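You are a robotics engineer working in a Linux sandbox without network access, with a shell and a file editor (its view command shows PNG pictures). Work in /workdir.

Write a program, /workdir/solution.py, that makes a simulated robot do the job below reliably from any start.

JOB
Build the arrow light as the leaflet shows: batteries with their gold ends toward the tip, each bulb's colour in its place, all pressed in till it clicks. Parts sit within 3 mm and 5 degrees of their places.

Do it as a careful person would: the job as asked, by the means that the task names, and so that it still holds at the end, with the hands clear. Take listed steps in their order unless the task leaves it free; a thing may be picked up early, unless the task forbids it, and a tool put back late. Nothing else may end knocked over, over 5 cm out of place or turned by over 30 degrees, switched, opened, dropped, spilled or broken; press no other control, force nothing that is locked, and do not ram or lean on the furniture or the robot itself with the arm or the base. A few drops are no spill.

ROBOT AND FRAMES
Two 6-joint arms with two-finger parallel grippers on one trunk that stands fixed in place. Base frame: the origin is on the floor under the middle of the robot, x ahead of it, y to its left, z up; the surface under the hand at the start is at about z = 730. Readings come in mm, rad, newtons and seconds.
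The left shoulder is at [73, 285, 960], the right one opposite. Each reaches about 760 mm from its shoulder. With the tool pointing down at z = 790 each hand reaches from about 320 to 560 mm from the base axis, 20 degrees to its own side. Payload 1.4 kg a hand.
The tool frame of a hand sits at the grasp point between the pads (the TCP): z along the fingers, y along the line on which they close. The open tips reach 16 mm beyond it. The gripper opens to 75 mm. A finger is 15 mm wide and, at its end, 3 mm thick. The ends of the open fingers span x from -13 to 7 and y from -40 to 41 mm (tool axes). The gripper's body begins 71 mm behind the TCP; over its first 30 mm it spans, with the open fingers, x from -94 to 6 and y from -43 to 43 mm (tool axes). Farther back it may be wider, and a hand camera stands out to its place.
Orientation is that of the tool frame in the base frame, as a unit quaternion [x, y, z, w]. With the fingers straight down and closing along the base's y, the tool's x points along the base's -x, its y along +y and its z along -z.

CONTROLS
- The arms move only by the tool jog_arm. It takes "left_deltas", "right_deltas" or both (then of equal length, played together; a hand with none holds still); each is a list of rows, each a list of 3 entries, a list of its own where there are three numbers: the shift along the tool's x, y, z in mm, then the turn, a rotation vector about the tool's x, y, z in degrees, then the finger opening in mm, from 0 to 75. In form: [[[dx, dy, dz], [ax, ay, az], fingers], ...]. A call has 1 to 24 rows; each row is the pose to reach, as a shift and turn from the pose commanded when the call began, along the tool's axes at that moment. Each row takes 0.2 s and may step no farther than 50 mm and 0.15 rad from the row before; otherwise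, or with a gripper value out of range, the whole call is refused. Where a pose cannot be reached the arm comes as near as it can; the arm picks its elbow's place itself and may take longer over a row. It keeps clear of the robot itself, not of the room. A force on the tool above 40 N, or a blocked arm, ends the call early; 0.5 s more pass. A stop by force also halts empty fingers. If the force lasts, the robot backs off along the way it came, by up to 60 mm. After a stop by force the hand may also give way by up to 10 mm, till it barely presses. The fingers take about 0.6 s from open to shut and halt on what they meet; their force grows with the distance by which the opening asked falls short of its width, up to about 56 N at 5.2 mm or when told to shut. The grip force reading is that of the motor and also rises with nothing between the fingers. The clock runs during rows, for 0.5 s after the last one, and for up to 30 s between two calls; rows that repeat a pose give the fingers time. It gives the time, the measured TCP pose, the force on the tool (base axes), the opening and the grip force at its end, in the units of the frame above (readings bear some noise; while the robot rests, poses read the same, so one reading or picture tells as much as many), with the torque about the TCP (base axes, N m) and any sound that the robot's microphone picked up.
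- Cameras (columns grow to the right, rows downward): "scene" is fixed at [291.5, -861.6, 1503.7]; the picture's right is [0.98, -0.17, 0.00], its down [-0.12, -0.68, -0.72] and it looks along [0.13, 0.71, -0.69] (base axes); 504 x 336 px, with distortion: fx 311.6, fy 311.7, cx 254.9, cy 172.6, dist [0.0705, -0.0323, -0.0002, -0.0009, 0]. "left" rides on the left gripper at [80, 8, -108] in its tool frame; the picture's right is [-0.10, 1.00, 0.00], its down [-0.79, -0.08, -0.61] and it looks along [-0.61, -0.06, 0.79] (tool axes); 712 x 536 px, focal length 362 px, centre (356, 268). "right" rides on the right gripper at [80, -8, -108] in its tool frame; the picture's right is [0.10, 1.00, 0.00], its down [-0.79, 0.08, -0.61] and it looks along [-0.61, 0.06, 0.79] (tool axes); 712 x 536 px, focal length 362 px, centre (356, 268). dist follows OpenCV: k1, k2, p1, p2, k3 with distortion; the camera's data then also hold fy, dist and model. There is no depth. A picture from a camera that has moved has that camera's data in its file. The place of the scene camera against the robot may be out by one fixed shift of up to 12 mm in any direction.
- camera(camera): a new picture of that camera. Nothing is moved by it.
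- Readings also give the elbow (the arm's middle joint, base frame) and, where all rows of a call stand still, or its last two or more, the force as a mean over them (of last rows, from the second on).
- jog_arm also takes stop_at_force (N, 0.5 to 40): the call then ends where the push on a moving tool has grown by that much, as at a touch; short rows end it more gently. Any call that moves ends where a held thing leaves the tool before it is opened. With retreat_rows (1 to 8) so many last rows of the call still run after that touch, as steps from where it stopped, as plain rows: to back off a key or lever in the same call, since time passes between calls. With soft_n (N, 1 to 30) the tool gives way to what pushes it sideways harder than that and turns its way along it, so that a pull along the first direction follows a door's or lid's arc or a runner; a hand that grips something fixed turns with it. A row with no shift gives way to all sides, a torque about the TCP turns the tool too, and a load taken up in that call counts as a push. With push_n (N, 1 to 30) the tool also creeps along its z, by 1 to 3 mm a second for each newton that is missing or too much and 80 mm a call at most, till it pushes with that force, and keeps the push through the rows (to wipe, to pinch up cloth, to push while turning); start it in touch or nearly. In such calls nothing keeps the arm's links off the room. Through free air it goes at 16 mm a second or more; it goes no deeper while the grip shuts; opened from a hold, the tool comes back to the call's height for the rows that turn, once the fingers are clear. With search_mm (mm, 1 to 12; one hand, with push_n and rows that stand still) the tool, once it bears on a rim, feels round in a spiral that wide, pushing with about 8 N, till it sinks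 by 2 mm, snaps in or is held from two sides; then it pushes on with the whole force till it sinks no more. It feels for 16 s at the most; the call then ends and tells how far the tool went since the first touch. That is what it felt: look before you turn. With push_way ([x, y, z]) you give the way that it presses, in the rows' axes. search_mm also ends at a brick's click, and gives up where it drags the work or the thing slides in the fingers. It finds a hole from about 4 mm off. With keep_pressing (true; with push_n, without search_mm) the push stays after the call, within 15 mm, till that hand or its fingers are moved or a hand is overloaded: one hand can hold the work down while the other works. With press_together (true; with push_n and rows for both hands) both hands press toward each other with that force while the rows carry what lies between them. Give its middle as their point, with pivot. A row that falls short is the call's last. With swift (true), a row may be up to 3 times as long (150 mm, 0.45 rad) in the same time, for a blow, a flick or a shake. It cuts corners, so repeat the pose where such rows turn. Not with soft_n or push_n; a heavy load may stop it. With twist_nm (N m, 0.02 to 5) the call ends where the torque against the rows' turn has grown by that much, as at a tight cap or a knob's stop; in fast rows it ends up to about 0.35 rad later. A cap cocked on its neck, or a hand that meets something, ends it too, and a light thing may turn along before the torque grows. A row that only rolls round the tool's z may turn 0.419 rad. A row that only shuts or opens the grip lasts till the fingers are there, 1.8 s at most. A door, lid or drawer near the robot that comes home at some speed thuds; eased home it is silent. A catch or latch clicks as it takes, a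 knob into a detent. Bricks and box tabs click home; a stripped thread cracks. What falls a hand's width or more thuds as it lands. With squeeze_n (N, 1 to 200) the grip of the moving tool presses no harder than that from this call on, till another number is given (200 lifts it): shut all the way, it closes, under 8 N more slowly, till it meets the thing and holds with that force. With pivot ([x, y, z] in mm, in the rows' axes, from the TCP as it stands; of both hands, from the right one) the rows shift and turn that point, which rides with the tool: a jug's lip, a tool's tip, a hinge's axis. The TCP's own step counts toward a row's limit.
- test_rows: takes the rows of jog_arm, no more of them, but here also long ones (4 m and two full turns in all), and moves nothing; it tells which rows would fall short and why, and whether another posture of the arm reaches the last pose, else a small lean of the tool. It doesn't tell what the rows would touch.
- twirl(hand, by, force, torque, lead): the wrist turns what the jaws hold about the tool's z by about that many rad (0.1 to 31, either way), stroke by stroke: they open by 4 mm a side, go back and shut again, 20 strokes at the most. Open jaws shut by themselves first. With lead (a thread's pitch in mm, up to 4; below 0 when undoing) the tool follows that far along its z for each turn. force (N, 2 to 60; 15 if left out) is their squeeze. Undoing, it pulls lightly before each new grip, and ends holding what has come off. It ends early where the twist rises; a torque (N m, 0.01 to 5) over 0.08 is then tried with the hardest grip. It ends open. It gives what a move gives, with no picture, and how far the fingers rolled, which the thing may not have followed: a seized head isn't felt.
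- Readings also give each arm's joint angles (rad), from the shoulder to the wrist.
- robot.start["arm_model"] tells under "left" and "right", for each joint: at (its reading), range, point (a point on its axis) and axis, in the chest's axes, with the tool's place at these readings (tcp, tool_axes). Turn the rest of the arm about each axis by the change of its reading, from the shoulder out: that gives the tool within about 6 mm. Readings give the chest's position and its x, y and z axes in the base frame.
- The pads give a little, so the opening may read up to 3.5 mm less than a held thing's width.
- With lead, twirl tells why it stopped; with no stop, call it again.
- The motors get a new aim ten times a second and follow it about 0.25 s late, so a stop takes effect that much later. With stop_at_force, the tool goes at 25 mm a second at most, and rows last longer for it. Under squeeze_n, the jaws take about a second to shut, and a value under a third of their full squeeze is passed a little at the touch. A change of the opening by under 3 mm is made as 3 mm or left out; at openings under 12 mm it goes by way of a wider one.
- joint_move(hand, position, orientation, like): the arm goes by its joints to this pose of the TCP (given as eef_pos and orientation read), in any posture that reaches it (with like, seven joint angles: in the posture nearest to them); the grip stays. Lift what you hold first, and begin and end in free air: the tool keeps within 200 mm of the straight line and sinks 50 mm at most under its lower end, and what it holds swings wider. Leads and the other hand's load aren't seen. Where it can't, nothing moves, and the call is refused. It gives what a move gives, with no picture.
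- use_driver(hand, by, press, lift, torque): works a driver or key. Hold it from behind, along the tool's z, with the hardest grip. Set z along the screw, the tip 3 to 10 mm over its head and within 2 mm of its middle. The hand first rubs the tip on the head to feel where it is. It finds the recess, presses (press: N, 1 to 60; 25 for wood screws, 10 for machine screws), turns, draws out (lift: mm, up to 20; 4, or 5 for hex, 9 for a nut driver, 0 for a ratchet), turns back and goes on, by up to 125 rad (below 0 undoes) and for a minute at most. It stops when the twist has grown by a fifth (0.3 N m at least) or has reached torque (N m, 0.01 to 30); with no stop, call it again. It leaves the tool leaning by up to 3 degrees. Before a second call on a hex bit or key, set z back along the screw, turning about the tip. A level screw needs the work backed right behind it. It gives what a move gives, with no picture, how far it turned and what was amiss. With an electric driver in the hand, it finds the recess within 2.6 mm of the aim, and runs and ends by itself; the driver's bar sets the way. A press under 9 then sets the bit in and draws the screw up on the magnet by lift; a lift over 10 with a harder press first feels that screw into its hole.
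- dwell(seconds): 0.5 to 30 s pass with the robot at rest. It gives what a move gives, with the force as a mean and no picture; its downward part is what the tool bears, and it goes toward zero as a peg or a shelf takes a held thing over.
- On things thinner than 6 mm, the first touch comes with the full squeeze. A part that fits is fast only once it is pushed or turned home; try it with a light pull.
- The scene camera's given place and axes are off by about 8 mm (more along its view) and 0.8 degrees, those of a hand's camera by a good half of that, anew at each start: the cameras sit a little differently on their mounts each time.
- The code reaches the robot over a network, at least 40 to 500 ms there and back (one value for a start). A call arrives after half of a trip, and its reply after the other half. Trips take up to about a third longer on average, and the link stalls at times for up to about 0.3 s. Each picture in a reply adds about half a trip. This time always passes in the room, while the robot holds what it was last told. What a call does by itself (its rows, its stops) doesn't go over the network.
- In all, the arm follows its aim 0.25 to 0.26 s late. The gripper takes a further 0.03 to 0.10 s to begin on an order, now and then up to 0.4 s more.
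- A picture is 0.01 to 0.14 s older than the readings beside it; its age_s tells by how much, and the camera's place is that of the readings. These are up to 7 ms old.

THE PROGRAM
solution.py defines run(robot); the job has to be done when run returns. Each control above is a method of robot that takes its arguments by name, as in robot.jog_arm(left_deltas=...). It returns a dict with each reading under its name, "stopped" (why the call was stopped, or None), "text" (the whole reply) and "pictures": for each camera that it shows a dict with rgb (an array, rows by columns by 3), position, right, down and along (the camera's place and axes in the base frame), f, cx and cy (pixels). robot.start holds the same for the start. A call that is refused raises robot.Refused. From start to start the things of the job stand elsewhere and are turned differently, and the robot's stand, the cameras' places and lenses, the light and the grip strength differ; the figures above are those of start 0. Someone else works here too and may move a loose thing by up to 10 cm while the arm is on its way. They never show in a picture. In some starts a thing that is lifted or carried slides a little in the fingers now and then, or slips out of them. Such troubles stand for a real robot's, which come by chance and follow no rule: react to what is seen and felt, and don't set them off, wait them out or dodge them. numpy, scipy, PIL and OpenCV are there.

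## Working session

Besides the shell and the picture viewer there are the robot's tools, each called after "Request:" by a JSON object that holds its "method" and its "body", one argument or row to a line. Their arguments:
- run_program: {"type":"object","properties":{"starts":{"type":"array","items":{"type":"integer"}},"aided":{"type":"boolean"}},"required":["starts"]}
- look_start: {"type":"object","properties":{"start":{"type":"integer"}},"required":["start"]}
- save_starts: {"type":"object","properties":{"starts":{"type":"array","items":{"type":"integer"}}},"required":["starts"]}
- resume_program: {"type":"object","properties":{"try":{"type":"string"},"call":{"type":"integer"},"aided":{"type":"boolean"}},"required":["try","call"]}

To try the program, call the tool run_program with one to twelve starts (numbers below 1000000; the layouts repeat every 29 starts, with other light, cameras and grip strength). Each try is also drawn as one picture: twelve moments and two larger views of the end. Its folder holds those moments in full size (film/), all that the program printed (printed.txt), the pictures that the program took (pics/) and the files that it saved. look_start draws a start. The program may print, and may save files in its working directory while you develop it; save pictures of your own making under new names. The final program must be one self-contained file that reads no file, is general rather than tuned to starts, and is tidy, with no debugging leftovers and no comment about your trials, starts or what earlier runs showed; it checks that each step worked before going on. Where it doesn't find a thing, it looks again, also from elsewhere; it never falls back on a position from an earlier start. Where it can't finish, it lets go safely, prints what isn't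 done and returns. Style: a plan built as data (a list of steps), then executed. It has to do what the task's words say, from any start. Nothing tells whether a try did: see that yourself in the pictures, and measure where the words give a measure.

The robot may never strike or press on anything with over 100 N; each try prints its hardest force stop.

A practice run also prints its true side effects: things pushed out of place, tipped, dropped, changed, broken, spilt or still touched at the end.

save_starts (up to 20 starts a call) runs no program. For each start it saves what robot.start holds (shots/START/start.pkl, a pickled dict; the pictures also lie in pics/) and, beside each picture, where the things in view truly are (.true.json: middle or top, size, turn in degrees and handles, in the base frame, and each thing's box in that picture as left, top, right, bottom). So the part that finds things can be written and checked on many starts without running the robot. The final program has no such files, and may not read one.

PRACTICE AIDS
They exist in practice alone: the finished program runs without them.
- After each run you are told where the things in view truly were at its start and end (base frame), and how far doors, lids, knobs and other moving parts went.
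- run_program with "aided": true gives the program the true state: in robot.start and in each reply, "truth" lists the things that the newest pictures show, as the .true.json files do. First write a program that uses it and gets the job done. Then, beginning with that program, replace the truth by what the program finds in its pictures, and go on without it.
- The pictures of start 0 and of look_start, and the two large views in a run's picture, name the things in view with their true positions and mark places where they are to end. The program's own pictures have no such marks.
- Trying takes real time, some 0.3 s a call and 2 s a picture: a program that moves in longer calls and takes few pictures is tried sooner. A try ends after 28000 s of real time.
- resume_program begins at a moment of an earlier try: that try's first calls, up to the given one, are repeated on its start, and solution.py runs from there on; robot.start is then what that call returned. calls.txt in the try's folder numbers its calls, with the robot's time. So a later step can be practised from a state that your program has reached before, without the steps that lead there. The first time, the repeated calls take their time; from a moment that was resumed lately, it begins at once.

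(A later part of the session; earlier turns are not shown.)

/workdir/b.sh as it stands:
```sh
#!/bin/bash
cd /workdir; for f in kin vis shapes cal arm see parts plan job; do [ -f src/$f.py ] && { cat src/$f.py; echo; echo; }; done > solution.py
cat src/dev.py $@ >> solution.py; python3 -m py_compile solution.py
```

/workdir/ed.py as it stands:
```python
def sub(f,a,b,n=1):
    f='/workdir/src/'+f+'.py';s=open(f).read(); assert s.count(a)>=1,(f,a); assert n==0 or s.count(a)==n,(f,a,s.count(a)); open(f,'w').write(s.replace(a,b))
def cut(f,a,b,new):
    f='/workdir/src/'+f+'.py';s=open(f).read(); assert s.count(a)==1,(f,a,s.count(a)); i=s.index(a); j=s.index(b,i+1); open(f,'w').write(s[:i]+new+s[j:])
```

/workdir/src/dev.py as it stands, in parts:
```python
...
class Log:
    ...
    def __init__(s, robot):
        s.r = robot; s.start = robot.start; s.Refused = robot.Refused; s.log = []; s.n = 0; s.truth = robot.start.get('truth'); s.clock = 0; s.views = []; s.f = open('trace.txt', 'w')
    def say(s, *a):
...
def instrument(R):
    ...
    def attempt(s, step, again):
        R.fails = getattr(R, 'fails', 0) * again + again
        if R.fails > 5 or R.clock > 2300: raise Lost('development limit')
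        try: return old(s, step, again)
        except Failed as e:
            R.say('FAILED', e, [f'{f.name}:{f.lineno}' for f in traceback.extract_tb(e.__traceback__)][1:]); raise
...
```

```bash
cd /workdir && cat src/job.py
```

```text
# ---------------------------------------------------------------- the plan

Step = namedtuple('Step', 'name kind seat')
Step.__doc__ = """One thing to do. seat is the part's pose in the case once it is pressed in."""


def bulb(colour, where, u, v):
    return Step(f'{colour} bulb {where}', colour, pose(p=(u, v, 59.5)))


PLAN = [
    Step('case', 'case', None),
    Step('battery at the tail', 'battery', pose(ry(90), (*CRADLES[0], 21))),
    Step('battery in the middle', 'battery', pose(ry(90), (*CRADLES[1], 21))),
    Step('face', 'face', pose(p=(0, 0, CASE_RIM))),
    Step('knob', 'knob', pose(p=(*SHAFT, 48))),
    Step('plaque', 'plaque', pose(p=(-64.5, 0, 45))),
    bulb('red', 'at the tail', -114.5, -33),
    bulb('red', 'at the neck', -14.5, 33),
    bulb('red', 'on the wing', 49.5, -52),
    bulb('yellow', 'right of the plaque', -64.5, -33),
    bulb('yellow', 'left of the plaque', -64.5, 33),
    bulb('yellow', 'at the tip', 105.5, 0),
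    bulb('blue', 'at the tail', -114.5, 33),
    bulb('blue', 'at the neck', -14.5, -33),
    bulb('blue', 'on the wing', 49.5, 52)]

Fitting = namedtuple('Fitting', 'hands hover entry rest tip span top straddle')
Fitting.__doc__ = """How a kind of part goes in. hover, entry and rest are heights over its seat: for a last look, where it meets
its place, and where it lies till pressed. It meets its place tip below its middle and up to span beside it.
The fingers press on it top above its middle, straddle apart."""
FITTINGS = {
    'battery': Fitting(('right', 'left'), 50, 14, 6, 0, 25, 5.7, 8),
    'face': Fitting(('left',), 40, 8, 0, 0, 100, None, None),
    'knob': Fitting(('left', 'right'), 38, 10.5, 1, 10, 0, 10, 4),
    'plaque': Fitting(('right', 'left'), 35, 8, 1, 7, 35, 7, 12),
    **{kind: Fitting(('right', 'left'), 37, 15, 1, 32.5, 0, 14.3, 4) for kind in COLOUR_CHANNEL}}
WEIGHTS = {'case': 7.4, 'face': 2.6}
CARRY_HEIGHTS = {'case': 92, 'face': 78}
USUAL_GRIPS = {'battery': pose(ry(-90), (PAD_MIDDLE, 0, 10)), 'knob': pose(ry(180), (PAD_MIDDLE, 0, 9)),
               'plaque': pose(ry(180), (PAD_MIDDLE, 0, 10)), **{kind: pose(ry(224), (PAD_MIDDLE, 0, 7)) for kind in COLOUR_CHANNEL}}
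SURROUNDINGS = np.vstack([ring(r, 0, 12) for r in (4, 25, 48, 85)])
SURROUNDINGS_WEIGHT = np.repeat([9, 9, 3, .3], 12)
FINGERTIPS, FLEX = np.array([1., 0, 15.5]), .27
ROUNDS = {  # where each hand looks first: place, distance and turn of the hand
    'left': [(400, 430, 400, -30), (520, 330, 330, 60), (560, 120, 400, -60), (450, 0, 380, 0)],
    'right': [(380, -480, 400, 30), (500, -300, 330, 90), (640, -250, 400, 0), (480, -280, 330, -90), (540, -60, 400, 60), (380, -100, 400, 0)]}
Held = namedtuple('Held', 'part hold G')


def pressings(step, C):
    """The tool's poses, with their costs, from which the fingertips press the step's part into the case at C."""
    fitting = FITTINGS[step.kind]
    yaw, lean = combinations(range(0, 360, 180 if step.kind == 'battery' else 15), (0, -10, 10, 20))
    top = (C @ step.seat)[:3, 3] + (fitting.rest + fitting.top) * UP
    return pinned(C[:3, :3] @ down(yaw, lean), FINGERTIPS, top), (lean / 10) ** 2


def arrow(C, steps):
    """The case at C with the steps' parts in it, as (blocks, pose)."""
    closed = any(step.kind == 'face' for step in steps)
    return [((CLOSED if closed else LARGE['case'][0]).blocks, C)] + [
        (SHAPES[step.kind].blocks, C @ step.seat) for step in steps if step.kind in LYING]


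def cover(steps):
    """The case with the steps' parts in it, as a shape that hides what is behind it."""
    shape = closed_shape() if PLAN[3] in steps else case_shape()
    for blocks, seat in arrow(np.eye(4), steps)[1:]:
        X = apply(seat, np.vstack(blocks))
        shape.prism(oblong(seat[:2, 3], *np.ptp(X[:, :2], axis=0) / 2), X[:, 2].min(), X[:, 2].max())
    return shape


def working_poses():
    """For all putting in and pressing: the hand, the tool's poses in the case's frame, and their costs."""
    home, found = pose(p=(400, 0, TABLE)), []
    for i, step in enumerate(PLAN):
        if step.kind in LYING:
            ground, fitting = Ground(arrow(home, PLAN[:i])), FITTINGS[step.kind]
            G, flips = USUAL_GRIPS[step.kind], (0, 180) if step.kind in ('battery', 'plaque') else (0,)
            inserts = [placings(step.kind, raised(home @ step.seat, fitting.rest), pose(rz(flip) @ G[:3, :3], G[:3, 3])) for flip in flips]
            for (tools, cost), opening in ((map(np.concatenate, zip(*inserts)), HOLDS[step.kind][0].width + 7),
                                           (pressings(step, home), fitting.straddle)):
                room = np.array([ground.room(X) for X in apply(tools, hand_points(opening))])
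                cost = np.where(room < 0, np.inf, cost + 6 / np.maximum(room, 1))
                good = np.flatnonzero(cost < cost.min() + 3)
                good = good[::len(good) // 30 + 1]
                found.append((fitting.hands[0], inv(home) @ tools[good], cost[good] - cost.min()))
    return found


# ---------------------------------------------------------------- doing the job

class Job:
    """Knows where everything is, and works through the steps."""

    def __init__(self, robot):
        self.sight = Sight()
        self.cal = self.sight.cal
        self.arms = {hand: Arm(robot, hand, self.cal) for hand in SIDE}
        self.arm, self.held, self.face_board, self.bare = self.arms['right'], None, None, None
        self.loose, self.placed, self.clicked = [], [], []
        self.working_poses, self.cover = working_poses(), cover([])

    # ------------------------------------------------------------ knowing where things are

    @property
    def case(self):
        return self.cal.thing('case')

    def furniture(self, case=True):
        things = arrow(self.case, self.placed) if case and 'case' in self.cal.height else []
        things += [(LARGE['board'][0].blocks, self.cal.thing('board'))] if 'board' in self.cal.height else []
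        return things + ([] if self.face_board is None else [(FACE_BOARD, self.face_board)])

    def ground(self, without=None, case=True):
        return Ground(self.furniture(case) + [(SHAPES[part.kind].blocks, part.T) for part in self.loose if part is not without])

    def use(self, hand):
        """Gives that arm, with the other one out of the way."""
        if self.arm.hand != hand:
            self.arm.travel(REST[self.arm.hand])
            self.arm = self.arms[hand]
            self.arm.sure = False
        return self.arm

    def look(self):
        """Takes a picture, and follows the case and the bulb board in it."""
        view = self.sight.view(self.arm.hand, self.arm.picture())
        rest, behind_face = view.without(self.fitted()), self.held is not None and self.held.part.kind == 'face'
        if behind_face:
            rest.mask &= cv2.dilate(view.colour('teal').astype(np.uint8), np.ones((5, 5), np.uint8)) == 0
        elif self.held:
            rest = rest.without([(self.blocks(self.held.part.kind), view.tool @ self.held.G)])
        for name in ('case', 'board'):
            self.sight.track(rest, name, 35 if self.held and name == 'case' else 70)
        self.sight.aim(view)
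        if 'case' in self.cal.height and not behind_face:
            view.cover = self.cover, inv(self.case) @ view.camera
        return view

    def fitted(self):
        return arrow(self.case, self.placed)[1:] if self.placed else []

    @staticmethod
    def blocks(kind):
        return (LARGE['case'][0] if kind == 'case' else SHAPES[kind]).blocks

    def look_at(self, target, distance, **how):
        self.arm.travel(self.arm.viewpoint(target, distance, **how))
        return self.look()

    def sweep(self, hands):
        """Views of the table from all the places that the hands can look from."""
        for (distance, spin), hand in itertools.product(((330, 0), (260, 60), (280, -60)), hands):
            for x, y in [(330, 60), (520, 60), (660, 200), (500, 260), (330, 260), (230, 350), (380, 480), (560, 480)]:
                try:
                    self.use(hand)
                    yield self.look_at((x, y * SIDE[hand], TABLE), distance, spin=spin * SIDE[hand])
                except Failed:
                    continue

    def note_parts(self, view, around=None):
        """Brings the list of loose parts up to date from the view, or its part round a place; gives those that it shows."""
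        def wanted(X, radius=110):
            return around is None or np.linalg.norm((X - around)[:2]) < radius

        def in_full_view(part):
            return view.distance(part.place) < 340 and view.free(view.sees(part.place + ring(20, 0, 6))).all()

        view = view.without(self.fitted())
        found = find_parts(view, {step.kind for step in PLAN[1:] if step not in self.placed}, Ground(self.furniture()), wanted)
        gone = [old for old in self.loose if any(old.overlaps(new) and in_full_view(new) for new in found)
                or (around is not None and wanted(old.place, 85) and in_full_view(old))]
        self.loose = distinct(found + [old for old in self.loose if old not in gone])
        return [part for part in found if part in self.loose]

    def survey(self):
        """Looks over the table with both hands, which also calibrates them."""
        views = []
        for hand, names in (('left', ('face', 'case')), ('right', ('board', 'case'))):
            arm, shots = self.use(hand), []
            for x, y, distance, spin in ROUNDS[hand]:
                arm.travel(arm.viewpoint((x, y, TABLE), distance, spin))
                shots.append(arm.picture())
            views += self.sight.survey(hand, shots, names)
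        if 'face' in self.cal.height:
            self.face_board = raised(self.cal.thing('face'), TABLE - self.cal.height['face'])
        self.bare = bare_table(views)
        for view in views:
            self.note_parts(view)

    def find_case(self):
        """Looks at the case, wherever it is now."""
        if 'case' in self.cal.height:
            for distance, spin in ((290, None), (380, 45), (380, -45)):
                if 'case' in self.look_at(self.case[:3, 3] + 30 * UP, distance, spin=spin).found:
                    return
        if not any('case' in view.found for view in self.sweep([self.arm.hand] if self.held else ['right', 'left'])):
            raise Lost('the case is not to be seen')

    def find(self, kind):
        """A loose part of that kind, just seen from close by."""
        hands = FITTINGS[kind].hands
        views = self.sweep(hands)
        while True:
            known = [part for part in self.loose if part.kind == kind]
            if known:
                part = min(known, key=lambda p: (len(p.snags), -p.score))
                away = {hand: np.linalg.norm(part.place[:2] - [60, 300 * SIDE[hand]]) for hand in hands}
                self.use(hands[0] if away[hands[0]] < 560 else min(hands, key=away.get))
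                if part := self.inspect(part):
                    return part
            elif view := next(views, None):
                self.note_parts(view)
            else:
                raise Lost(f'no {kind} is to be seen')

    def inspect(self, part):
        """The part as seen from close by, or None if it is not there."""
        self.loose.remove(part)
        unlike = None
        for distance in (320, 380) if part.kind == 'face' else (215, 260):
            view = self.look_at(part.place, distance, unlike=unlike)
            same = [new for new in self.note_parts(view, part.place) if new.kind == part.kind]
            if same:
                new = min(same, key=lambda p: np.linalg.norm(p.place - part.place))
                new.snags = part.snags
                return new
            unlike = unit(part.place - view.camera[:3, 3])
        return None

    # ------------------------------------------------------------ taking, carrying and letting go

    def close_on(self, part, grasp):
        """Goes down on the part from above, grips it and checks the grip."""
        arm, hold = self.arm, grasp.hold
        dip = max(0, TABLE + 1 - lowest(grasp.tool, hold.opening))
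        arm.reach(backed(raised(grasp.tool, dip), 24), 8)
        arm.reach(raised(grasp.tool, dip), 5)
        if self.height_over(grasp.tool) > 6.5 + dip:
            raise Failed(f'the fingers did not get down round the {part.kind}')
        if dip > .5:
            arm.move(raised(grasp.tool, -1.5), 3)
        arm.grip(0)
        self.held = Held(part, hold, pinched(part.kind, hold, inv(arm.pose) @ part.T))
        self.check_grip()
        G = self.held.G
        arm.bear([apply(G, block) for block in self.blocks(part.kind)], WEIGHTS.get(part.kind, 0), apply(G, (-12, 0, 0)))
        self.loose = [other for other in self.loose if other is not part]
        arm.move(raised(grasp.tool, 45), 6)

    def gripping(self):
        width = self.held.hold.width
        return max(width - 5, 1.2) < self.arm.width < width + 4

    def check_grip(self):
        if not self.gripping():
            raise Failed(f'the {self.held.part.kind} is not in the fingers')

    def feel(self, view):
        """Measures in the view how the part sits in the fingers."""
        self.check_grip()
        part, hold, G = self.held
        view = view.from_tool(self.cal.mount(view.hand), self.arm.width)
        self.held = Held(part, hold, in_hand(view, part.kind, G))

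    def let_go(self):
        arm = self.arm
        arm.grip(min(max(arm.width + 8, 12), 75))
        arm.bear()
        self.held = None
        arm.move(raised(arm.pose, 38), 7)

    def way_for(self, arm, kind, P, Q, G):
        """The tool's poses on a way along which the arm can carry a large thing from P to Q, or None."""
        for way in carry_ways(P, Q, TABLE + CARRY_HEIGHTS[kind]):
            if reaches_along(arm, np.concatenate([way, [Q]]) @ inv(G)):
                return way @ inv(G)
        return None

    def bring(self, tool):
        """Takes what the hand holds to that pose of the tool."""
        arm, (part, _, G) = self.arm, self.held
        if part.kind in WEIGHTS and np.linalg.norm((arm.pose @ G - tool @ G)[:2, 3]) > 15:
            way = self.way_for(arm, part.kind, arm.pose @ G, tool @ G, G)
            if way is None:
                raise Failed(f'no way to carry the {part.kind}')
            arm.move(way[0], 8)
            if trouble := arm.follow(list(arm.joints(way))):
                raise Failed(trouble)
            arm.move(tool, 8)
            arm.sync(arm.aim)
        elif np.linalg.norm(gap(arm.pose, tool) * [50, 50, 50, 1, 1, .5]) < 25 and arm.sure:
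            arm.move(tool, 8)
        else:
            arm.travel(tool)
        self.check_grip()

    def put_down(self, tool):
        """Lowers what the hand holds onto the table, and lets go."""
        self.arm.reach(raised(tool, 10), 7)
        self.arm.move(tool, 3)
        self.let_go()

    def recover(self):
        """After a failure: lets go safely of what is held, and takes the hand up."""
        arm = self.arm
< truncated lines 310-459 >
...arm, part, others=False):
            hand = apply(raised(grasp.tool, max(0, TABLE + 1.01 - lowest(grasp.tool, grasp.hold.opening))), hand_points(grasp.hold.opening))
            for other in sorted(self.loose, key=lambda p: np.linalg.norm(p.place - part.place))[1:6]:
                in_the_way = other.kind != 'face' and Ground([(SHAPES[other.kind].blocks, other.T)]).room(hand) < 3
                if in_the_way and self.any_grasp(self.arm, other) and (other := self.inspect(other)):
                    return other
        part.snags.append(self.arm.pose)
        raise Failed(f'no way to take the {part.kind}')

    def pick_up(self, step, part, wary):
        """Picks the part up, or first what is in its way; tells whether the hand holds it so that it can go in."""
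        arm = self.arm
        for _ in range(4):
            grasp, direct = self.choose_grasp(step, part, wary)
            if grasp is None:
                step, part = None, self.neighbour_in_the_way(part)
                continue
            part.snags.append(grasp.tool)
            arm.opening = grasp.hold.opening
            arm.travel(backed(grasp.tool, 45))
            view, before = self.look(), part.T
            seen = refit(view, part) or best_of(find_parts(view.without(self.fitted()), [part.kind], Ground(self.furniture()),
                                                           lambda X: np.linalg.norm(X - part.place) < 60))
            if seen is None:
                raise Failed(f'the {part.kind} is not where it was')
            part.T, part.flat = seen.T, seen.flat
            tool = followed(grasp, before, part)
            if np.linalg.norm(gap(grasp.tool, tool) * [50, 50, 50, 1, 1, 1]) < 16 and arm.margin(tool) > .03:
                self.close_on(part, grasp._replace(tool=tool))
                self.feel(self.look())
                return direct
            part.snags.pop()
        raise Failed(f'no way to take the {part.kind}')

    def set_aside(self, step=None):
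        """Lays the part down in the open, if possible so that the next grasp takes it to the step's place."""
        arm, (part, hold, G) = self.arm, self.held
        if part.kind in WEIGHTS:
            self.bring(raised(part.T @ inv(G), 30))
            self.put_down(part.T @ inv(G))
            self.loose += [part] if part.kind == 'face' else []
            return
        ground, opening = self.ground(), hold.width + 8
        x, y, yaw = combinations(range(250, 431, 30), SIDE[arm.hand] * np.arange(130, 491, 40), range(0, 360, 20))
        spots = pose(rz(yaw), np.c_[x, y, np.full(len(x), TABLE)])
        crowding = (ground.heights(apply(spots, SURROUNDINGS))[-1] > TABLE) @ SURROUNDINGS_WEIGHT
        usual = (spots @ LYING[part.kind]) @ inv(USUAL_GRIPS[part.kind])
        bare = self.bare[tuple(np.round((np.c_[x, y] - GRID[0, 0]) / 5).astype(int).T)]
        cost = crowding + np.minimum(strain(arm, usual, 45), 6) + np.abs(x - 330) / 100 + np.abs(np.abs(y) - 300) / 200
        cost += np.maximum(80 - bare, 0) ** 2 / 200
        options, (tools, tilted) = [], layings(part.kind, G, opening)
        for i in np.argsort(cost)[:700]:
            P = spots[i] @ LYING[part.kind]
            if best := cheapest(feasible(arm, ground, spots[i] @ tools, tilted, opening, 45, 0), 3):
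                onward = step and step.kind == part.kind and self.direct_grasp(arm, ground, step, Part(part.kind, P), 3)
                options.append((cost[i] + best[0] + (onward.cost if onward else 30), best[1], P))
                if len(options) > 60 or sum(option[0] < 30 for option in options) > 8:
                    break
        if not options:
            raise Failed(f'nowhere to lay the {part.kind}')
        _, tool, P = cheapest(options, len(options))
        arm.travel(raised(tool, 35))
        self.feel(self.look())
        self.put_down(grounded(pinned(tool[:3, :3], self.held.G[:3, 3], P[:3, 3]), part.kind, self.held.G, opening))
        self.loose.append(Part(part.kind, P, 1000))

    def intruder(self, step):
        """A loose part that lies on the step's place, seen from close by, or None."""
        if step.kind != 'face':
            seat = apply(self.case @ step.seat, FEET[step.kind])
        else:
            seat = apply(self.case, CASE_FOOT)
        for part in list(self.loose):
            if part.kind != 'face' and np.linalg.norm((seat - part.place)[:, :2], axis=1).min() < 24 and (part := self.inspect(part)):
                return part
        return None

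    def fetch(self, step):
        """Ends with the step's place free and a part for it in the hand, held so that it can go in."""
        for k in range(5):
            part = self.intruder(step) or self.find(step.kind)
            if self.pick_up(step if part.kind == step.kind else None, part, k == 0):
                return
            self.set_aside(step)
        raise Failed(f'the {step.kind} does not lie right')

    def look_past_face(self, tool):
        """Looks at the case from beside that pose of the tool, since the face hides it from there."""
        across = unit(turn(tool[:3, :3], self.held.G[:3, 3] * [0, 1, 0]) * [1, 1, 0])
        for beside in pose(p=np.outer((95, 65, -60), across) + 25 * UP) @ tool:
            if np.isfinite(strain(self.arm, beside)) and self.way_for(self.arm, 'face', self.arm.pose @ self.held.G, beside @ self.held.G, self.held.G) is not None:
                self.bring(beside)
                if 'case' in self.look().found:
                    return
        self.find_case()

    def line_up(self, step):
        """Hovers over the part's place till case and part are seen as expected; gives the tool's pose at rest."""
        fitting, last, searched = FITTINGS[step.kind], None, step.kind == 'face'
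        for looks in range(6):
            ground = self.ground()
            best = next(filter(None, (self.placing(self.arm, ground, step, self.held.G, tilt) for tilt in either_way(2.5, 5))), None)
            if best is None:
                raise Failed(f'the {step.kind} cannot go in as it is held')
            tool = best[1]
            if last is not None and np.linalg.norm(gap(last, tool) * [40, 40, 40, 1, 1, 1]) < 8:
                return tool
            if step.kind == 'face' and looks == 0:
                self.look_past_face(raised(tool, fitting.hover))
                continue
            last = tool
            self.bring(raised(tool, fitting.hover - fitting.rest))
            view = self.look()
            self.feel(view)
            if 'case' not in view.found and not searched:
                self.find_case()
                last, searched = None, True
        raise Failed(f'the {step.kind} does not line up')

    def height_over(self, tool):
        """How far the hand is above that pose, allowing for the arm's give."""
        return self.arm.pose[2, 3] - tool[2, 3] + FLEX * max(self.arm.force[2], 0)

    def lower(self, step, tool, search):
        """Lowers the part lightly toward its rest, feeling round on a rim if told to search; gives the height that is left."""
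        arm, depth = self.arm, FITTINGS[step.kind].entry - FITTINGS[step.kind].rest
        arm.descend(tool, depth + 6, depth - 7)
        if self.height_over(tool) < depth - 3:
            arm.move(raised(tool, -2), 4)
        if search and self.height_over(tool) > depth / 2:
            arm.push(9, search_mm=5)
            arm.ease()
        self.cal.loosen('case', .3, 1)
        return self.height_over(tool)

    def miss(self, step):
        """Looks how the held part is off its place at rest: the shift of its tip, and its turn as a vector in degrees."""
        fitting, view = FITTINGS[step.kind], self.look()
        self.feel(view)
        camera = self.case @ inv(view.found['case']) if 'case' in view.found else view.camera
        P, rest = camera @ inv(self.cal.mount(view.hand)) @ self.held.G, raised(self.case @ step.seat, fitting.rest)
        tip = apply(P, -fitting.tip * UP)
        shift, sight = tip - apply(rest, -fitting.tip * UP), unit(tip - camera[:3, 3])
        if not fitting.span:  # a narrow part's distance is known better from the rim that it stands on
            shift[:2] += sight[:2] * np.clip((fitting.entry - fitting.rest - shift[2]) / sight[2], -2.5, 2.5)
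        swing = onto(rest[:3, 2], P[:3, 2]) if step.kind in ROUND else P[:3, :3] @ rest[:3, :3].T
        return shift, Rot.from_matrix(swing).as_rotvec(degrees=True)

    def put_in(self, step):
        """Puts the held part in its place and lets go. Where it lands on a rim, a look shows which way to correct."""
        arm, fitting, tool = self.arm, FITTINGS[step.kind], self.line_up(step)
        depth, clicks, blocked = fitting.entry - fitting.rest, arm.clicks, 0
        for k in range(1, 19):
            aim, search = arm.joints(tool), k % 6 == 0
            felt = self.lower(step, tool, search)
            shift, swing = self.miss(step)
            aside, tilt = np.linalg.norm(shift[:2]), np.linalg.norm(swing[:2])
            height = (felt + shift[2]) / 2 + .8 * fitting.span * np.radians(tilt)
            if arm.clicks > clicks or (height < .6 * depth and aside < 6 and tilt < 12):
                self.placed.append(step)
                self.clicked += [step] * (arm.clicks > clicks)
                self.sight.close(step.kind == 'face' or self.sight.closed)
                arm.ease()
                return self.let_go()
            blocked += felt > depth + 5
            if blocked == 3:
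                break
            if search or aside > 6 or tilt > 8:
                arm.move(raised(arm.pose, 22), 5)
                tool = self.line_up(step)
            else:
                tool, tip = arm.at(aim), apply(self.held.G, -fitting.tip * UP)
                spiral = .3 * np.sqrt(k - 1) * rz(137.5 * k)[:2, 0]
                level = (self.case @ step.seat)[2, 3] + fitting.rest - fitting.tip
                tool = pinned(rz(-swing[2]) @ tool[:3, :3], tip, [*(apply(tool, tip)[:2] - shift[:2] + spiral), level])
        arm.move(raised(arm.pose, 22), 5)
        raise Failed(f'the {step.kind} does not go in')

    def shows(self, view, step):
        """Whether the view shows the step's part in its place."""
        if step.kind == 'face':
            return 'case' in view.found
        others = [(SHAPES[other.kind].blocks, self.case @ other.seat) for other in self.placed
                  if other is not step and other.kind in COLOUR_CHANNEL]
        rest = 0 if step in self.clicked else FITTINGS[step.kind].rest
        return is_at(view.without(others), step.kind, raised(self.case @ step.seat, rest))

    def confirm(self, step):
        """Makes sure, from up to three places, that the step's part is in its place."""
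        for distance, spin in ((200, None), (230, 60), (230, -60)):
            if self.shows(self.look_at((self.case @ step.seat)[:3, 3], distance + 90 * (step.kind == 'face'), spin=spin), step):
                return
        self.disown(step)
        raise Failed(f'the {step.name} is not in its place')

    def disown(self, step):
        """Counts the step's part as loose again."""
        self.placed.remove(step)
        self.clicked = [other for other in self.clicked if other is not step]
        self.sight.close(PLAN[3] in self.placed)
        self.loose.append(Part(step.kind, raised(self.case @ step.seat, 8), 1000))

    def press_home(self, step, tried):
        """Presses on the part, harder and harder, till it clicks; gives the tool's pose, which is unlike those tried before."""
        fitting = FITTINGS[step.kind]
        arm, seen = self.use(fitting.hands[0]), False
        arm.opening = fitting.straddle
        for _ in range(3):
            C, ground = self.case, Ground(arrow(self.case, [other for other in self.placed if other is not step]))
            tools, cost = pressings(step, C)
            cost = cost + .5 * np.abs(arm.joints(tools) - arm.q).max(1) + shunned(tools, tried) / 4
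            best = cheapest(feasible(arm, ground, tools, cost, arm.opening, 30, 0))
            if best is None:
                raise Failed(f'no way to press the {step.kind}')
            arm.travel(raised(best[1], 30))
            view = self.look()
            if 'case' not in view.found:
                self.find_case()
            elif seen := np.linalg.norm((self.case - C)[:3, 3]) < 10:
                break
        if not seen:
            raise Failed('the case is not to be seen')
        tool, clicks = self.case @ inv(C) @ best[1], arm.clicks
        if not self.shows(view, step):
            self.confirm(step)
            arm.travel(raised(tool, 30))
        arm.reach(raised(tool, 9), 5)
        arm.move(raised(tool, 1), 3)
        for force in (6, 11, 16, 20, 24, 27, 30) + (33, 36, 39, 43) * bool(tried):
            if arm.press(tool, FINGERTIPS, force) or arm.clicks > clicks or not -7 < self.height_over(tool) < 6 + force / 5:
                break
        self.clicked += [step] * (arm.clicks > clicks)
        arm.ease()
        arm.move(raised(arm.pose, 30), 7)
        self.cal.loosen('case', .3, 1)
        return tool

    # ------------------------------------------------------------ the steps

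    def attempt(self, step, again):
        if step.kind == 'case':
            if not self.sight.white:
                self.survey()
            return self.place_case()
        if step not in self.placed:
            if again:
                seat = (self.case @ step.seat)[:3, 3]
                self.note_parts(self.look_at(seat, 260), seat)
            self.fetch(step)
            self.put_in(step)
        tried = []
        while step.kind != 'face' and step not in self.clicked and len(tried) < 5:
            tried.append(self.press_home(step, tried))
        self.confirm(step)
        if step.kind != 'face' and step not in self.clicked:
            self.disown(step)
            raise Failed(f'the {step.name} does not click')

    def do(self, step):
        """Tries the step till it has worked; tells whether it has."""
        patience, self.cover = 10, cover(self.placed)
        while patience > 0:
            try:
                self.attempt(step, patience < 10)
                return True
            except Failed as trouble:
                print(f'{step.name}: {trouble}')
                patience -= 5 if isinstance(trouble, Lost) else 1
                self.recover()
        return False

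    def finish(self):
        """Takes both hands away."""
        for arm in (self.arm, self.arms['left' if self.arm.hand == 'right' else 'right']):
            try:
                arm.sure = False
                arm.travel(REST[arm.hand])
            except Failed as trouble:
                print(f'The {arm.hand} hand did not get clear: {trouble}')


def run(robot):
    job = Job(robot)
    done = list(itertools.takewhile(job.do, PLAN))
    job.finish()
    left = [step.name for step in PLAN[len(done):]]
    print('Not done: ' + ', '.join(left) if left else 'The arrow light is built.')
```

```bash
cd /workdir && sed -n 305,462p src/job.py
```

```text
        self.let_go()

    def recover(self):
        """After a failure: lets go safely of what is held, and takes the hand up."""
        arm = self.arm
        try:
            if not arm.sure:
                arm.ease()
            if self.held and self.gripping():
                arm.move(raised(arm.pose, 25), 6)
                self.set_aside()
            elif self.held:
                self.drop_it()
            elif arm.pose[2, 3] < CLEAR:
                arm.move(raised(arm.pose, 35), 7)
        except Failed:
            if self.held:
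                self.drop_it()

    def drop_it(self):
        """Opens the hand, low over the table if something is in it, and notes where the part should be."""
        arm, (part, _, G) = self.arm, self.held
        place = arm.pose @ G
        try:
            if arm.width > 1.2 and place[2, 3] > TABLE + 35:
                arm.push(3)
                arm.ease()
            self.let_go()
        except Failed:
            self.held = None
        if part.kind != 'case' and part not in self.loose:
            part.T, part.score = raised(place, TABLE + 15 - place[2, 3]), 1000
            self.loose.append(part)

    # ------------------------------------------------------------ the case

    def awkwardness(self, C):
        """How hard the arms would find the work with the case at each of the poses C."""
        total = np.zeros(len(C))
        for hand, tools, cost in self.working_poses:
            still = np.isfinite(total)
            total[still] += (strain(self.arms[hand], C[still, None] @ tools, 40) + cost).min(1)
        return total

    def face_grasp(self, face, C):
        """The best grasp with which the left hand can put the face on the case at C, or None."""
        arm, ground, seat = self.arms['left'], Ground([(SHAPES['face'].blocks, face.T)]), C @ PLAN[3].seat
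        options = [cheapest(((cost, Grasp(hold, tool, cost)) for cost, tool in
                             feasible(arm, ground, tools, costs + strain(arm, seat @ inv(face.T) @ tools, 45), hold.opening, 50, 0)
                             if self.way_for(arm, 'face', face.T, seat, inv(tool) @ face.T) is not None), 3)
                   for hold, tools, costs in grasps(HOLDS['face'], face.T)]
        best = cheapest(filter(None, options))

    def free_places(self, xs, yaws):
        """The poses at which the case would stand free, and the room round it at each."""
        x, y, yaw = combinations(xs, range(-100, 161, 20), yaws)
        ground, places = self.ground(case=False), pose(rz(yaw), np.c_[x, y, np.full(len(x), TABLE)])
        feet = apply(places, CASE_FOOT)
        room = np.array([ground.room(X) for X in feet])
        free = (feet[..., 0].min(1) > STAND_FRONT) & (feet[..., 0].max(1) < LEAFLET) & (room >= 9)
        return places[free], room[free]

    def place_case(self):
        """Stands the case where both arms can do all the work on it."""
        for _ in range(5):
            self.find_case()
            faces = [part for part in self.loose if part.kind == 'face']
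            face = max(faces, key=lambda part: part.score) if faces else self.find('face')
            places, room = self.free_places(range(280, 421, 15), range(0, 360, 12))
            rating = self.awkwardness(places) + 30 / room + 2 * (1 - places[:, :3, 0] @ self.case[:3, 0])
            best = next((i for i in np.argsort(rating)[:60] if np.isfinite(rating[i]) and self.face_grasp(face, places[i])), None)
            if self.awkwardness(self.case[None])[0] < (np.inf if best is None else rating[best] + 5) and self.face_grasp(face, self.case):
                return
            if best is None:
                raise Failed('no room for the case')
            self.move_case(places[best])
        raise Failed('the case does not stay in place')

    def move_case(self, goal):
        """Carries the case to goal, or as far toward it as one grasp allows."""
        C, ground = self.case, self.ground()
        holds = sorted(((cost, arm, Grasp(hold, tool, cost)) for arm in self.arms.values() for hold, tools, costs in grasps(HOLDS['case'], C)
                        for cost, tool in itertools.islice(feasible(arm, ground, tools, costs, hold.opening, 90), 60)), key=lambda h: h[0])
        stops = sorted(self.free_places(range(300, 501, 25), range(0, 360, 20))[0], key=lambda Q: np.linalg.norm(apply(Q - goal, CASE_FOOT)))
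        for Q in [goal] + stops[:150]:
            for _, arm, grasp in holds:
                G = inv(grasp.tool) @ C
                if strain(arm, Q @ inv(G), 90) < 2 and self.way_for(arm, 'case', C, Q, G) is not None:
                    self.use(arm.hand).opening = grasp.hold.opening
                    arm.travel(raised(grasp.tool, 55))
                    if 'case' not in self.look().found or np.linalg.norm((self.case - C)[:3, 3]) > 15:
                        return
                    self.close_on(Part('case', self.case), grasp._replace(tool=self.case @ inv(G)))
                    self.bring(raised(Q @ inv(self.held.G), 30))
                    self.put_down(raised(Q @ inv(self.held.G), -3))
                    return self.cal.place('case', Q, 5, 8)
        raise Failed('no way to move the case')

    # ------------------------------------------------------------ the small parts

    def placing(self, arm, ground, step, G, tilt=0):
        """The best (cost, pose) of the tool for putting in the step's part when it is held as G, or None.

        With a tilt, the part is taken to be turned that far about its tip."""
        fitting = FITTINGS[step.kind]
        G = pinned(ry(tilt) @ G[:3, :3], -fitting.tip * UP, apply(G, -fitting.tip * UP))
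        tools, cost = placings(step.kind, raised(self.case @ step.seat, fitting.rest), G)
        if step.kind == 'face':
            return cost[0], tools[0]
        if self.held:
            mouth = step.seat[None, :3, 3] + (fitting.entry + 2 - fitting.tip) * UP
            unseen = [self.cover.hidden(mouth, eye)[0] for eye in (inv(self.case) @ tools @ MOUNT[arm.hand])[:, :3, 3]]
            cost = cost + .5 * np.abs(arm.joints(tools) - arm.q).max(1) + 1.5 * np.array(unseen)
        return cheapest(feasible(arm, ground, tools, cost, HOLDS[step.kind][0].width + 7, fitting.hover, 0), 12 if self.held else 4)

    def direct_grasp(self, arm, ground, step, part, among=12):
        """The best grasp with which the part can go straight into its place, even if it turns a little in the fingers, or None."""
        options = []
        for hold, tools, costs in grasps(HOLDS[step.kind], part.T):
            costs = costs + misfit(step.kind, inv(tools) @ part.T) + shunned(tools, part.snags)
            fit = np.isfinite(costs)
            for cost, tool in itertools.islice(feasible(arm, ground, tools[fit], costs[fit], hold.opening, 45, 1.5, hold.width), among):
                G = pinched(step.kind, hold, inv(tool) @ part.T)
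                if (one := self.placing(arm, ground, step, G, 3)) and (other := self.placing(arm, ground, step, G, -3)):
                    options.append(Grasp(hold, tool, cost + (one[0] + other[0]) / 2))
        return min(options, key=lambda grasp: grasp.cost, default=None)

    def any_grasp(self, arm, part, others=True):
        """The best grasp with which the part can be moved, or None; without others, as if no other part were loose."""
        things = self.furniture() + [(SHAPES[other.kind].blocks, other.T) for other in self.loose if others and other is not part]
        ground = Ground(things + [(STEM_BLOCKS, part.T)] * int(part.kind in GLOBES and part.T[2, 2] < .8))
        for least in (1.5, 0):
            options = []
            for hold, tools, costs in grasps(HOLDS[part.kind] + SPARE_HOLDS[part.kind], part.T):
                costs = costs + toppling(part.kind, inv(tools) @ part.T) + shunned(tools, part.snags)
                options += [Grasp(hold, tool, cost) for cost, tool in
                            itertools.islice(feasible(arm, ground, tools, costs, hold.opening, 35, least, hold.width), 60)]
            if options:
                return min(options, key=lambda grasp: grasp.cost)
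        return None

    def choose_grasp(self, step, part, wary):
        """The grasp for the part, and whether it takes the part straight to the step's place, if there is a step.

        Being wary, it takes no bulb there whose slope is in doubt."""
        if part.kind == 'face':
            return self.face_grasp(part, self.case), True
        doubtful = len(part.snags) > 1 or (wary and part.kind in COLOUR_CHANNEL and not part.flat)
        grasp = self.direct_grasp(self.arm, self.ground(without=part), step, part) if step and not doubtful else None
        return (grasp, True) if grasp else (self.any_grasp(self.arm, part), False)

    def neighbour_in_the_way(self, part):
        """A loose part that keeps the hand from this one and can itself be taken, seen from close by."""
        if grasp := part.kind != 'face' and self.any_grasp(self.arm, part, others=False):
            hand = apply(raised(grasp.tool, max(0, TABLE + 1.01 - lowest(grasp.tool, grasp.hold.opening))), hand_points(grasp.hold.opening))
            for other in sorted(self.loose, key=lambda p: np.linalg.norm(p.place - part.place))[1:6]:
                in_the_way = other.kind != 'face' and Ground([(SHAPES[other.kind].blocks, other.T)]).room(hand) < 3
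```

```bash
cd /workdir && python3 - <<'E'
exec(open('ed.py').read())
sub('src/dev.py', "s.views = []; s.f =", "s.views = []; s.fails = 0; s.f =")
sub('src/dev.py', "getattr(R, 'fails', 0)", "R.fails")
E
./b.sh; grep -n "fails" solution.py; cat src/arm.py
```

```text
2463:        R.fails = getattr(R, 'fails', 0) * again + again
2464:        if R.fails > 5 or R.clock > 2300: raise Lost('development limit')
# ---------------------------------------------------------------- moving an arm

STIFFNESS = np.array([80., 80, 80, 10, 10, 10])
LAG = np.array([7.5, 20, 14, 23, 16.5, 13]) / 1000
RUN_UP = np.array([5, 4, 4, 6, 6, 6]) / 1000
HAND = np.array([(x, s * y, z) for s in (-1, 1) for x, y, z in
                 [(0, 24, 16), (-96, 50, -49), (10, 66, -66), (-96, 60, -190), (78, 24, -98), (104, 24, -112), (96, 24, -138)]])
CLEAR = TABLE + 90
STAND_FRONT, STAND_UNDER, STAND_TOP, LEAFLET = 182., 815., 925., 680.
REST = {'left': pose(down(40), [230, 470, 960]), 'right': pose(down(-40), [230, -470, 960])}


class Failed(Exception):
    """A move or a step did not work out."""


class Lost(Failed):
    """A thing was not found anywhere on the table."""


def camera_pose(picture):
    axes = np.array([picture['right'], picture['down'], picture['along']]).T
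    return pose(Rot.from_matrix(axes).as_matrix(), picture['position'])


def in_room(T, floor=TABLE - 20):
    """Whether the hand is above floor and off the robot's stand, and its body short of the leaflet, which leans back."""
    x, y, z = np.moveaxis(apply(T, HAND), -1, 0)
    return ((z > floor) & ((x > STAND_FRONT) | (z > STAND_TOP)) & ((x < LEAFLET + .45 * (z - TABLE)) | (y < -200) | (HAND[:, 2] > 0))).all(-1)


class Arm:
    """Drives one soft arm by joint angles, leading each joint by the lag that friction causes."""

    def __init__(self, robot, hand, calibration):
        self.robot, self.hand, self.cal = robot, hand, calibration
        self.opening, self.aim, self.sure, self.clicks = 75., None, False, 0
        self.trim = np.array([np.zeros(6), np.zeros(6), [0, -.009, -.005, 0, 0, 0]])
        self.bear()
        self.take(robot.start)
        self.bracket = inv(fk(hand, self.q)) @ camera_pose(robot.start['pictures'][hand])

    def bear(self, points=(), weight=0., centre=(0, 0, 0)):
        """Notes what the hand carries, in the tool's frame."""
        self.bulk, self.burden = np.vstack([HAND, *points]), (weight, centre)

    def take(self, reply):
        self.reply = reply
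        self.clicks += 'snap' in str(reply.get('heard'))
        read = pose(Rot.from_quat(reply[self.hand + '_orientation']).as_matrix(), reply[self.hand + '_eef_pos'])
        self.q = ik(self.hand, read)
        self.width, self.force = reply[self.hand + '_gripper_width'], np.array(reply[self.hand + '_ft_force'])

    def picture(self):
        """Takes a picture; its camera's place is also the freshest reading of the joints."""
        reply = self.robot.camera(camera=self.hand)
        picture = reply['pictures'][self.hand]
        self.clicks += 'snap' in str(reply.get('heard'))
        self.q = ik(self.hand, camera_pose(picture) @ inv(self.bracket))
        return picture, self.q, self.width

    def at(self, q):
        return self.cal.tool(self.hand, q)

    @property
    def pose(self):
        return self.at(self.q)

    def joints(self, T):
        return self.cal.joints(self.hand, T)

    def margin(self, T):
        """How far the joints are from their limits, and the elbow from straight, with the tool at T."""
        q = self.joints(T)
        return np.minimum(np.minimum(q - LIM[:, 0], LIM[:, 1] - q).min(-1), q[..., 2] - .45)

    def sync(self, q=None):
        """Tells the arm an absolute aim, from which later rows count."""
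        q = np.clip(self.q if q is None else q, LIM[:, 0] + .06, LIM[:, 1] - .06)
        T = fk(self.hand, q)
        try:
            self.take(self.robot.joint_move(hand=self.hand, position=T[:3, 3].tolist(), like=np.insert(q, 2, 0).tolist(),
                                            orientation=Rot.from_matrix(T[:3, :3]).as_quat().tolist()))
        except self.robot.Refused:
            self.aim = self.q if self.aim is None else self.aim
            return False
        self.aim, self.sure = (self.q, False) if self.reply['stopped'] else (q, True)
        return self.sure

    def jog(self, steps, **options):
        """Sends rows of turns and shifts; gives why the arm did not get to their end, or None."""
        rows = [[s[3:].tolist(), np.degrees(s[:3]).tolist(), float(self.opening)] for s in steps]
        try:
            self.take(self.robot.jog_arm(**{self.hand + '_deltas': rows}, **options))
        except self.robot.Refused as refusal:
            return str(refusal)
        return self.reply['stopped'] or ('out of reach' if 'out of reach' in self.reply['text'] else None)

    def play(self, aims):
        """Goes through the joint aims; gives why the arm did not get to their end, or None."""
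        path, last = [], self.aim
        for q in aims:
            q = np.clip(q, LIM[:, 0] + .055, LIM[:, 1] - .055)
            step = gap(fk(self.hand, last), fk(self.hand, q))
            n = int(max(np.linalg.norm(step[:3]) / .135, np.linalg.norm(step[3:]) / 44)) + 1
            path += [last + (q - last) * (i + 1) / n for i in range(n)]
            last = q
        while path:
            part, path = path[:24], path[24:]
            trouble = self.jog([gap(fk(self.hand, self.aim), fk(self.hand, q)) for q in part])
            if trouble:
                self.aim, self.sure = self.q, False
                return trouble
            self.aim = part[-1]
        return None

    def lead(self, q, way):
        """How far each joint's aim has to be ahead of q as it moves that way (1, -1 or 0); friction grows with the load."""
        sag, lag = self.sag(q), LAG.copy()
        lag[1] *= np.linalg.norm(fk(self.hand, q)[:2, 3] - [60, 300 * SIDE[self.hand]]) / 350
        return sag + way * (lag + .55 * np.abs(sag)) + self.trim[way, range(6)]

    def follow(self, path, hold=1):
        """Follows joint angles, each joint led in the way that it moves."""
        aims, last, way = [], self.q, np.zeros(6, int)
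        for q in path:
            moving = np.abs(q - last) > .0015
            way, last = np.where(moving, np.sign(q - last), way).astype(int), np.where(moving, q, last)
            aims.append(q + self.lead(q, way))
        return self.play(aims + aims[-1:] * hold)

    def line(self, start, end, step):
        """Joint angles along the straight way between two poses of the tool."""
        d = gap(start, end)
        n = int(max(np.linalg.norm(d[3:]), np.linalg.norm(d[:3]) * 220) / step) + 1
        way = np.array([nudge(start, d * (i + 1) / n) for i in range(n)])
        if self.margin(way).min() < -.1:
            raise Failed('out of reach')
        return list(self.joints(way))

    def move(self, T, step=20.):
        """Goes straight to T, step mm a row."""
        trouble = self.follow(self.line(self.pose, T, step), 2)
        if trouble:
            raise Failed(trouble)

    def reach(self, T, step):
        """Goes straight to T and makes up for a miss, learning from it, unless the hand bears on something."""
        for _ in range(3):
            start = self.q
            self.move(T, step)
            if self.force[2] > 3.5:
                return
            moved = np.where(np.abs(self.q - start) > .003, np.sign(self.q - start), 0).astype(int)
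            self.trim[moved, range(6)] += .7 * np.clip(self.joints(T) - self.q, -.015, .015) * np.abs(moved)
            self.trim = np.clip(self.trim, -.016, .016)
            if np.linalg.norm((self.pose - T)[:3, 3]) < 2 + self.burden[0] / 3:
                return

    def descend(self, T, high, low):
        """Comes down over T from high to low. Each joint takes a run-up, so that friction errs alike every time."""
        path = self.joints(raised(T, np.linspace(high, low, 5)[:, None]))
        start = path[0] - np.where(path[-1] - path[0] < -.0015, -1, 1) * RUN_UP
        if trouble := self.follow(self.line(self.pose, raised(T, high), 7) + [start, start, path[0], *path], 2):
            raise Failed(trouble)

    def above(self, q):
        """q, or the joint angles nearby at which the hand and its load clear all things."""
        T = self.at(q)
        x, _, z = apply(T, self.bulk).T
        lack = (np.interp(x, [STAND_FRONT - 22, STAND_FRONT], [STAND_TOP, CLEAR]) - z).max()
        if lack <= 0:
            return q
        inward = unit([60 - T[0, 3], 300 * SIDE[self.hand] - T[1, 3], 0])
        choices = pose(T[:3, :3], T[:3, 3] + lack * UP + np.outer([0, 10, 20, 40, 60], inward))
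        return self.joints(choices[np.minimum(self.margin(choices), .03).argmax()])

    def travel(self, T):
        """Goes up, across and down to T."""
        if self.margin(T) < .02:
            raise Failed('out of reach')
        if not self.sure:
            if self.aim is not None:
                self.play([self.above(self.q)])
            self.sync()
        goal = self.joints(T)
        a, b = self.above(self.q), self.above(goal)
        n = int(max(np.abs(b - a) / [.085, .1, .1, .12, .12, .12])) + 1
        rise = [] if a is self.q else self.line(self.pose, self.at(a), 25)
        fall = [] if b is goal else self.line(self.at(b), T, 20)
        trouble = self.follow(rise + [self.above(a + (b - a) * (i + 1) / n) for i in range(n)] + fall)
        if trouble == 'out of reach' and self.sync(b):
            trouble = self.follow(self.line(self.pose, T, 20))
        if trouble:
            raise Failed(trouble)
        self.sync(self.aim)

    def grip(self, opening):
        self.opening = opening
        self.play([self.aim] * 4)

    def load(self, force, point, q):
        """The lead of the joints that pushes down with force at a point of the tool."""
        T, J = fk(self.hand, q + self.cal.offset(self.hand), True)
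        return J.T @ np.r_[-UP, np.cross(T[:3, :3] @ point, -UP)] * force / 1000 / STIFFNESS

    def sag(self, q):
        """The lead that bears what the hand carries."""
        return -self.load(*self.burden, q)

    def press(self, T, point, force):
        """Presses down with a point of the tool, on the vertical through the pose T."""
        T = raised(T, self.pose[2, 3] - T[2, 3])
        q, lower = self.joints(T), self.joints(raised(T, -2))
        return self.play([q + self.load(force, point, q) + self.sag(q) + .8 * LAG * np.sign(lower - q)] * 3)

    def push(self, force, **search):
        """Lets the robot's own force control push down, and feel round for a hole if so told."""
        way = fk(self.hand, self.q + self.cal.offset(self.hand))[:3, :3].T @ -UP
        self.jog(np.zeros((3, 6)), push_n=force, push_way=way.tolist(), **search)
        self.aim, self.sure = self.q, False

    def ease(self):
        """Stops pressing."""
        if self.sure:
            self.play([self.q + self.sag(self.q)] * 2)
        else:
            self.sync(self.q + self.sag(self.q))

    def viewpoint(self, target, distance, spin=None, unlike=None):
        """A tool pose from which the camera sees target ahead of the fingers.

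        spin is the wanted turn of the hand, unlike a direction of view from which to keep away."""
        target = np.asarray(target, float)
        lean, roll, twist, far = combinations((-10, 0, 10, 20, 30, 40, 50), (-15, 0, 15), range(-90, 91, 30), (1, 1.25, 1.6))
        R = rz(heading(target[:2] - [60, 300 * SIDE[self.hand]])) @ ry(-lean) @ rx(roll) @ down(twist)
        sight = ry(-19)[:, 2]
        T = pinned(R, self.cal.mount(self.hand)[:3, 3] + np.outer(far * distance, sight), target)
        cost = 3 * np.arccos(-(R @ sight)[:, 2]) ** 2 + 4 * (far - 1) + .25 * np.abs(self.joints(T) - self.q).max(1)
        cost += 0 if spin is None else np.abs(twist - spin) / 30
        cost += 0 if unlike is None else 8 * np.maximum(0, .5 - np.arccos(np.minimum(1, R @ sight @ unlike)))
        cost[(self.margin(T) < .16) | ~in_room(T) | (apply(T, self.bulk)[..., 2].min(1) < CLEAR - 5)] = np.inf
        if np.isinf(cost.min()):
            raise Failed('no place to look from')
        return T[cost.argmin()]Traceback (most recent call last):
  File "<stdin>", line 2, in <module>
  File "<string>", line 2, in sub
FileNotFoundError: [Errno 2] No such file or directory: '/workdir/src/src/dev.py.py'
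```

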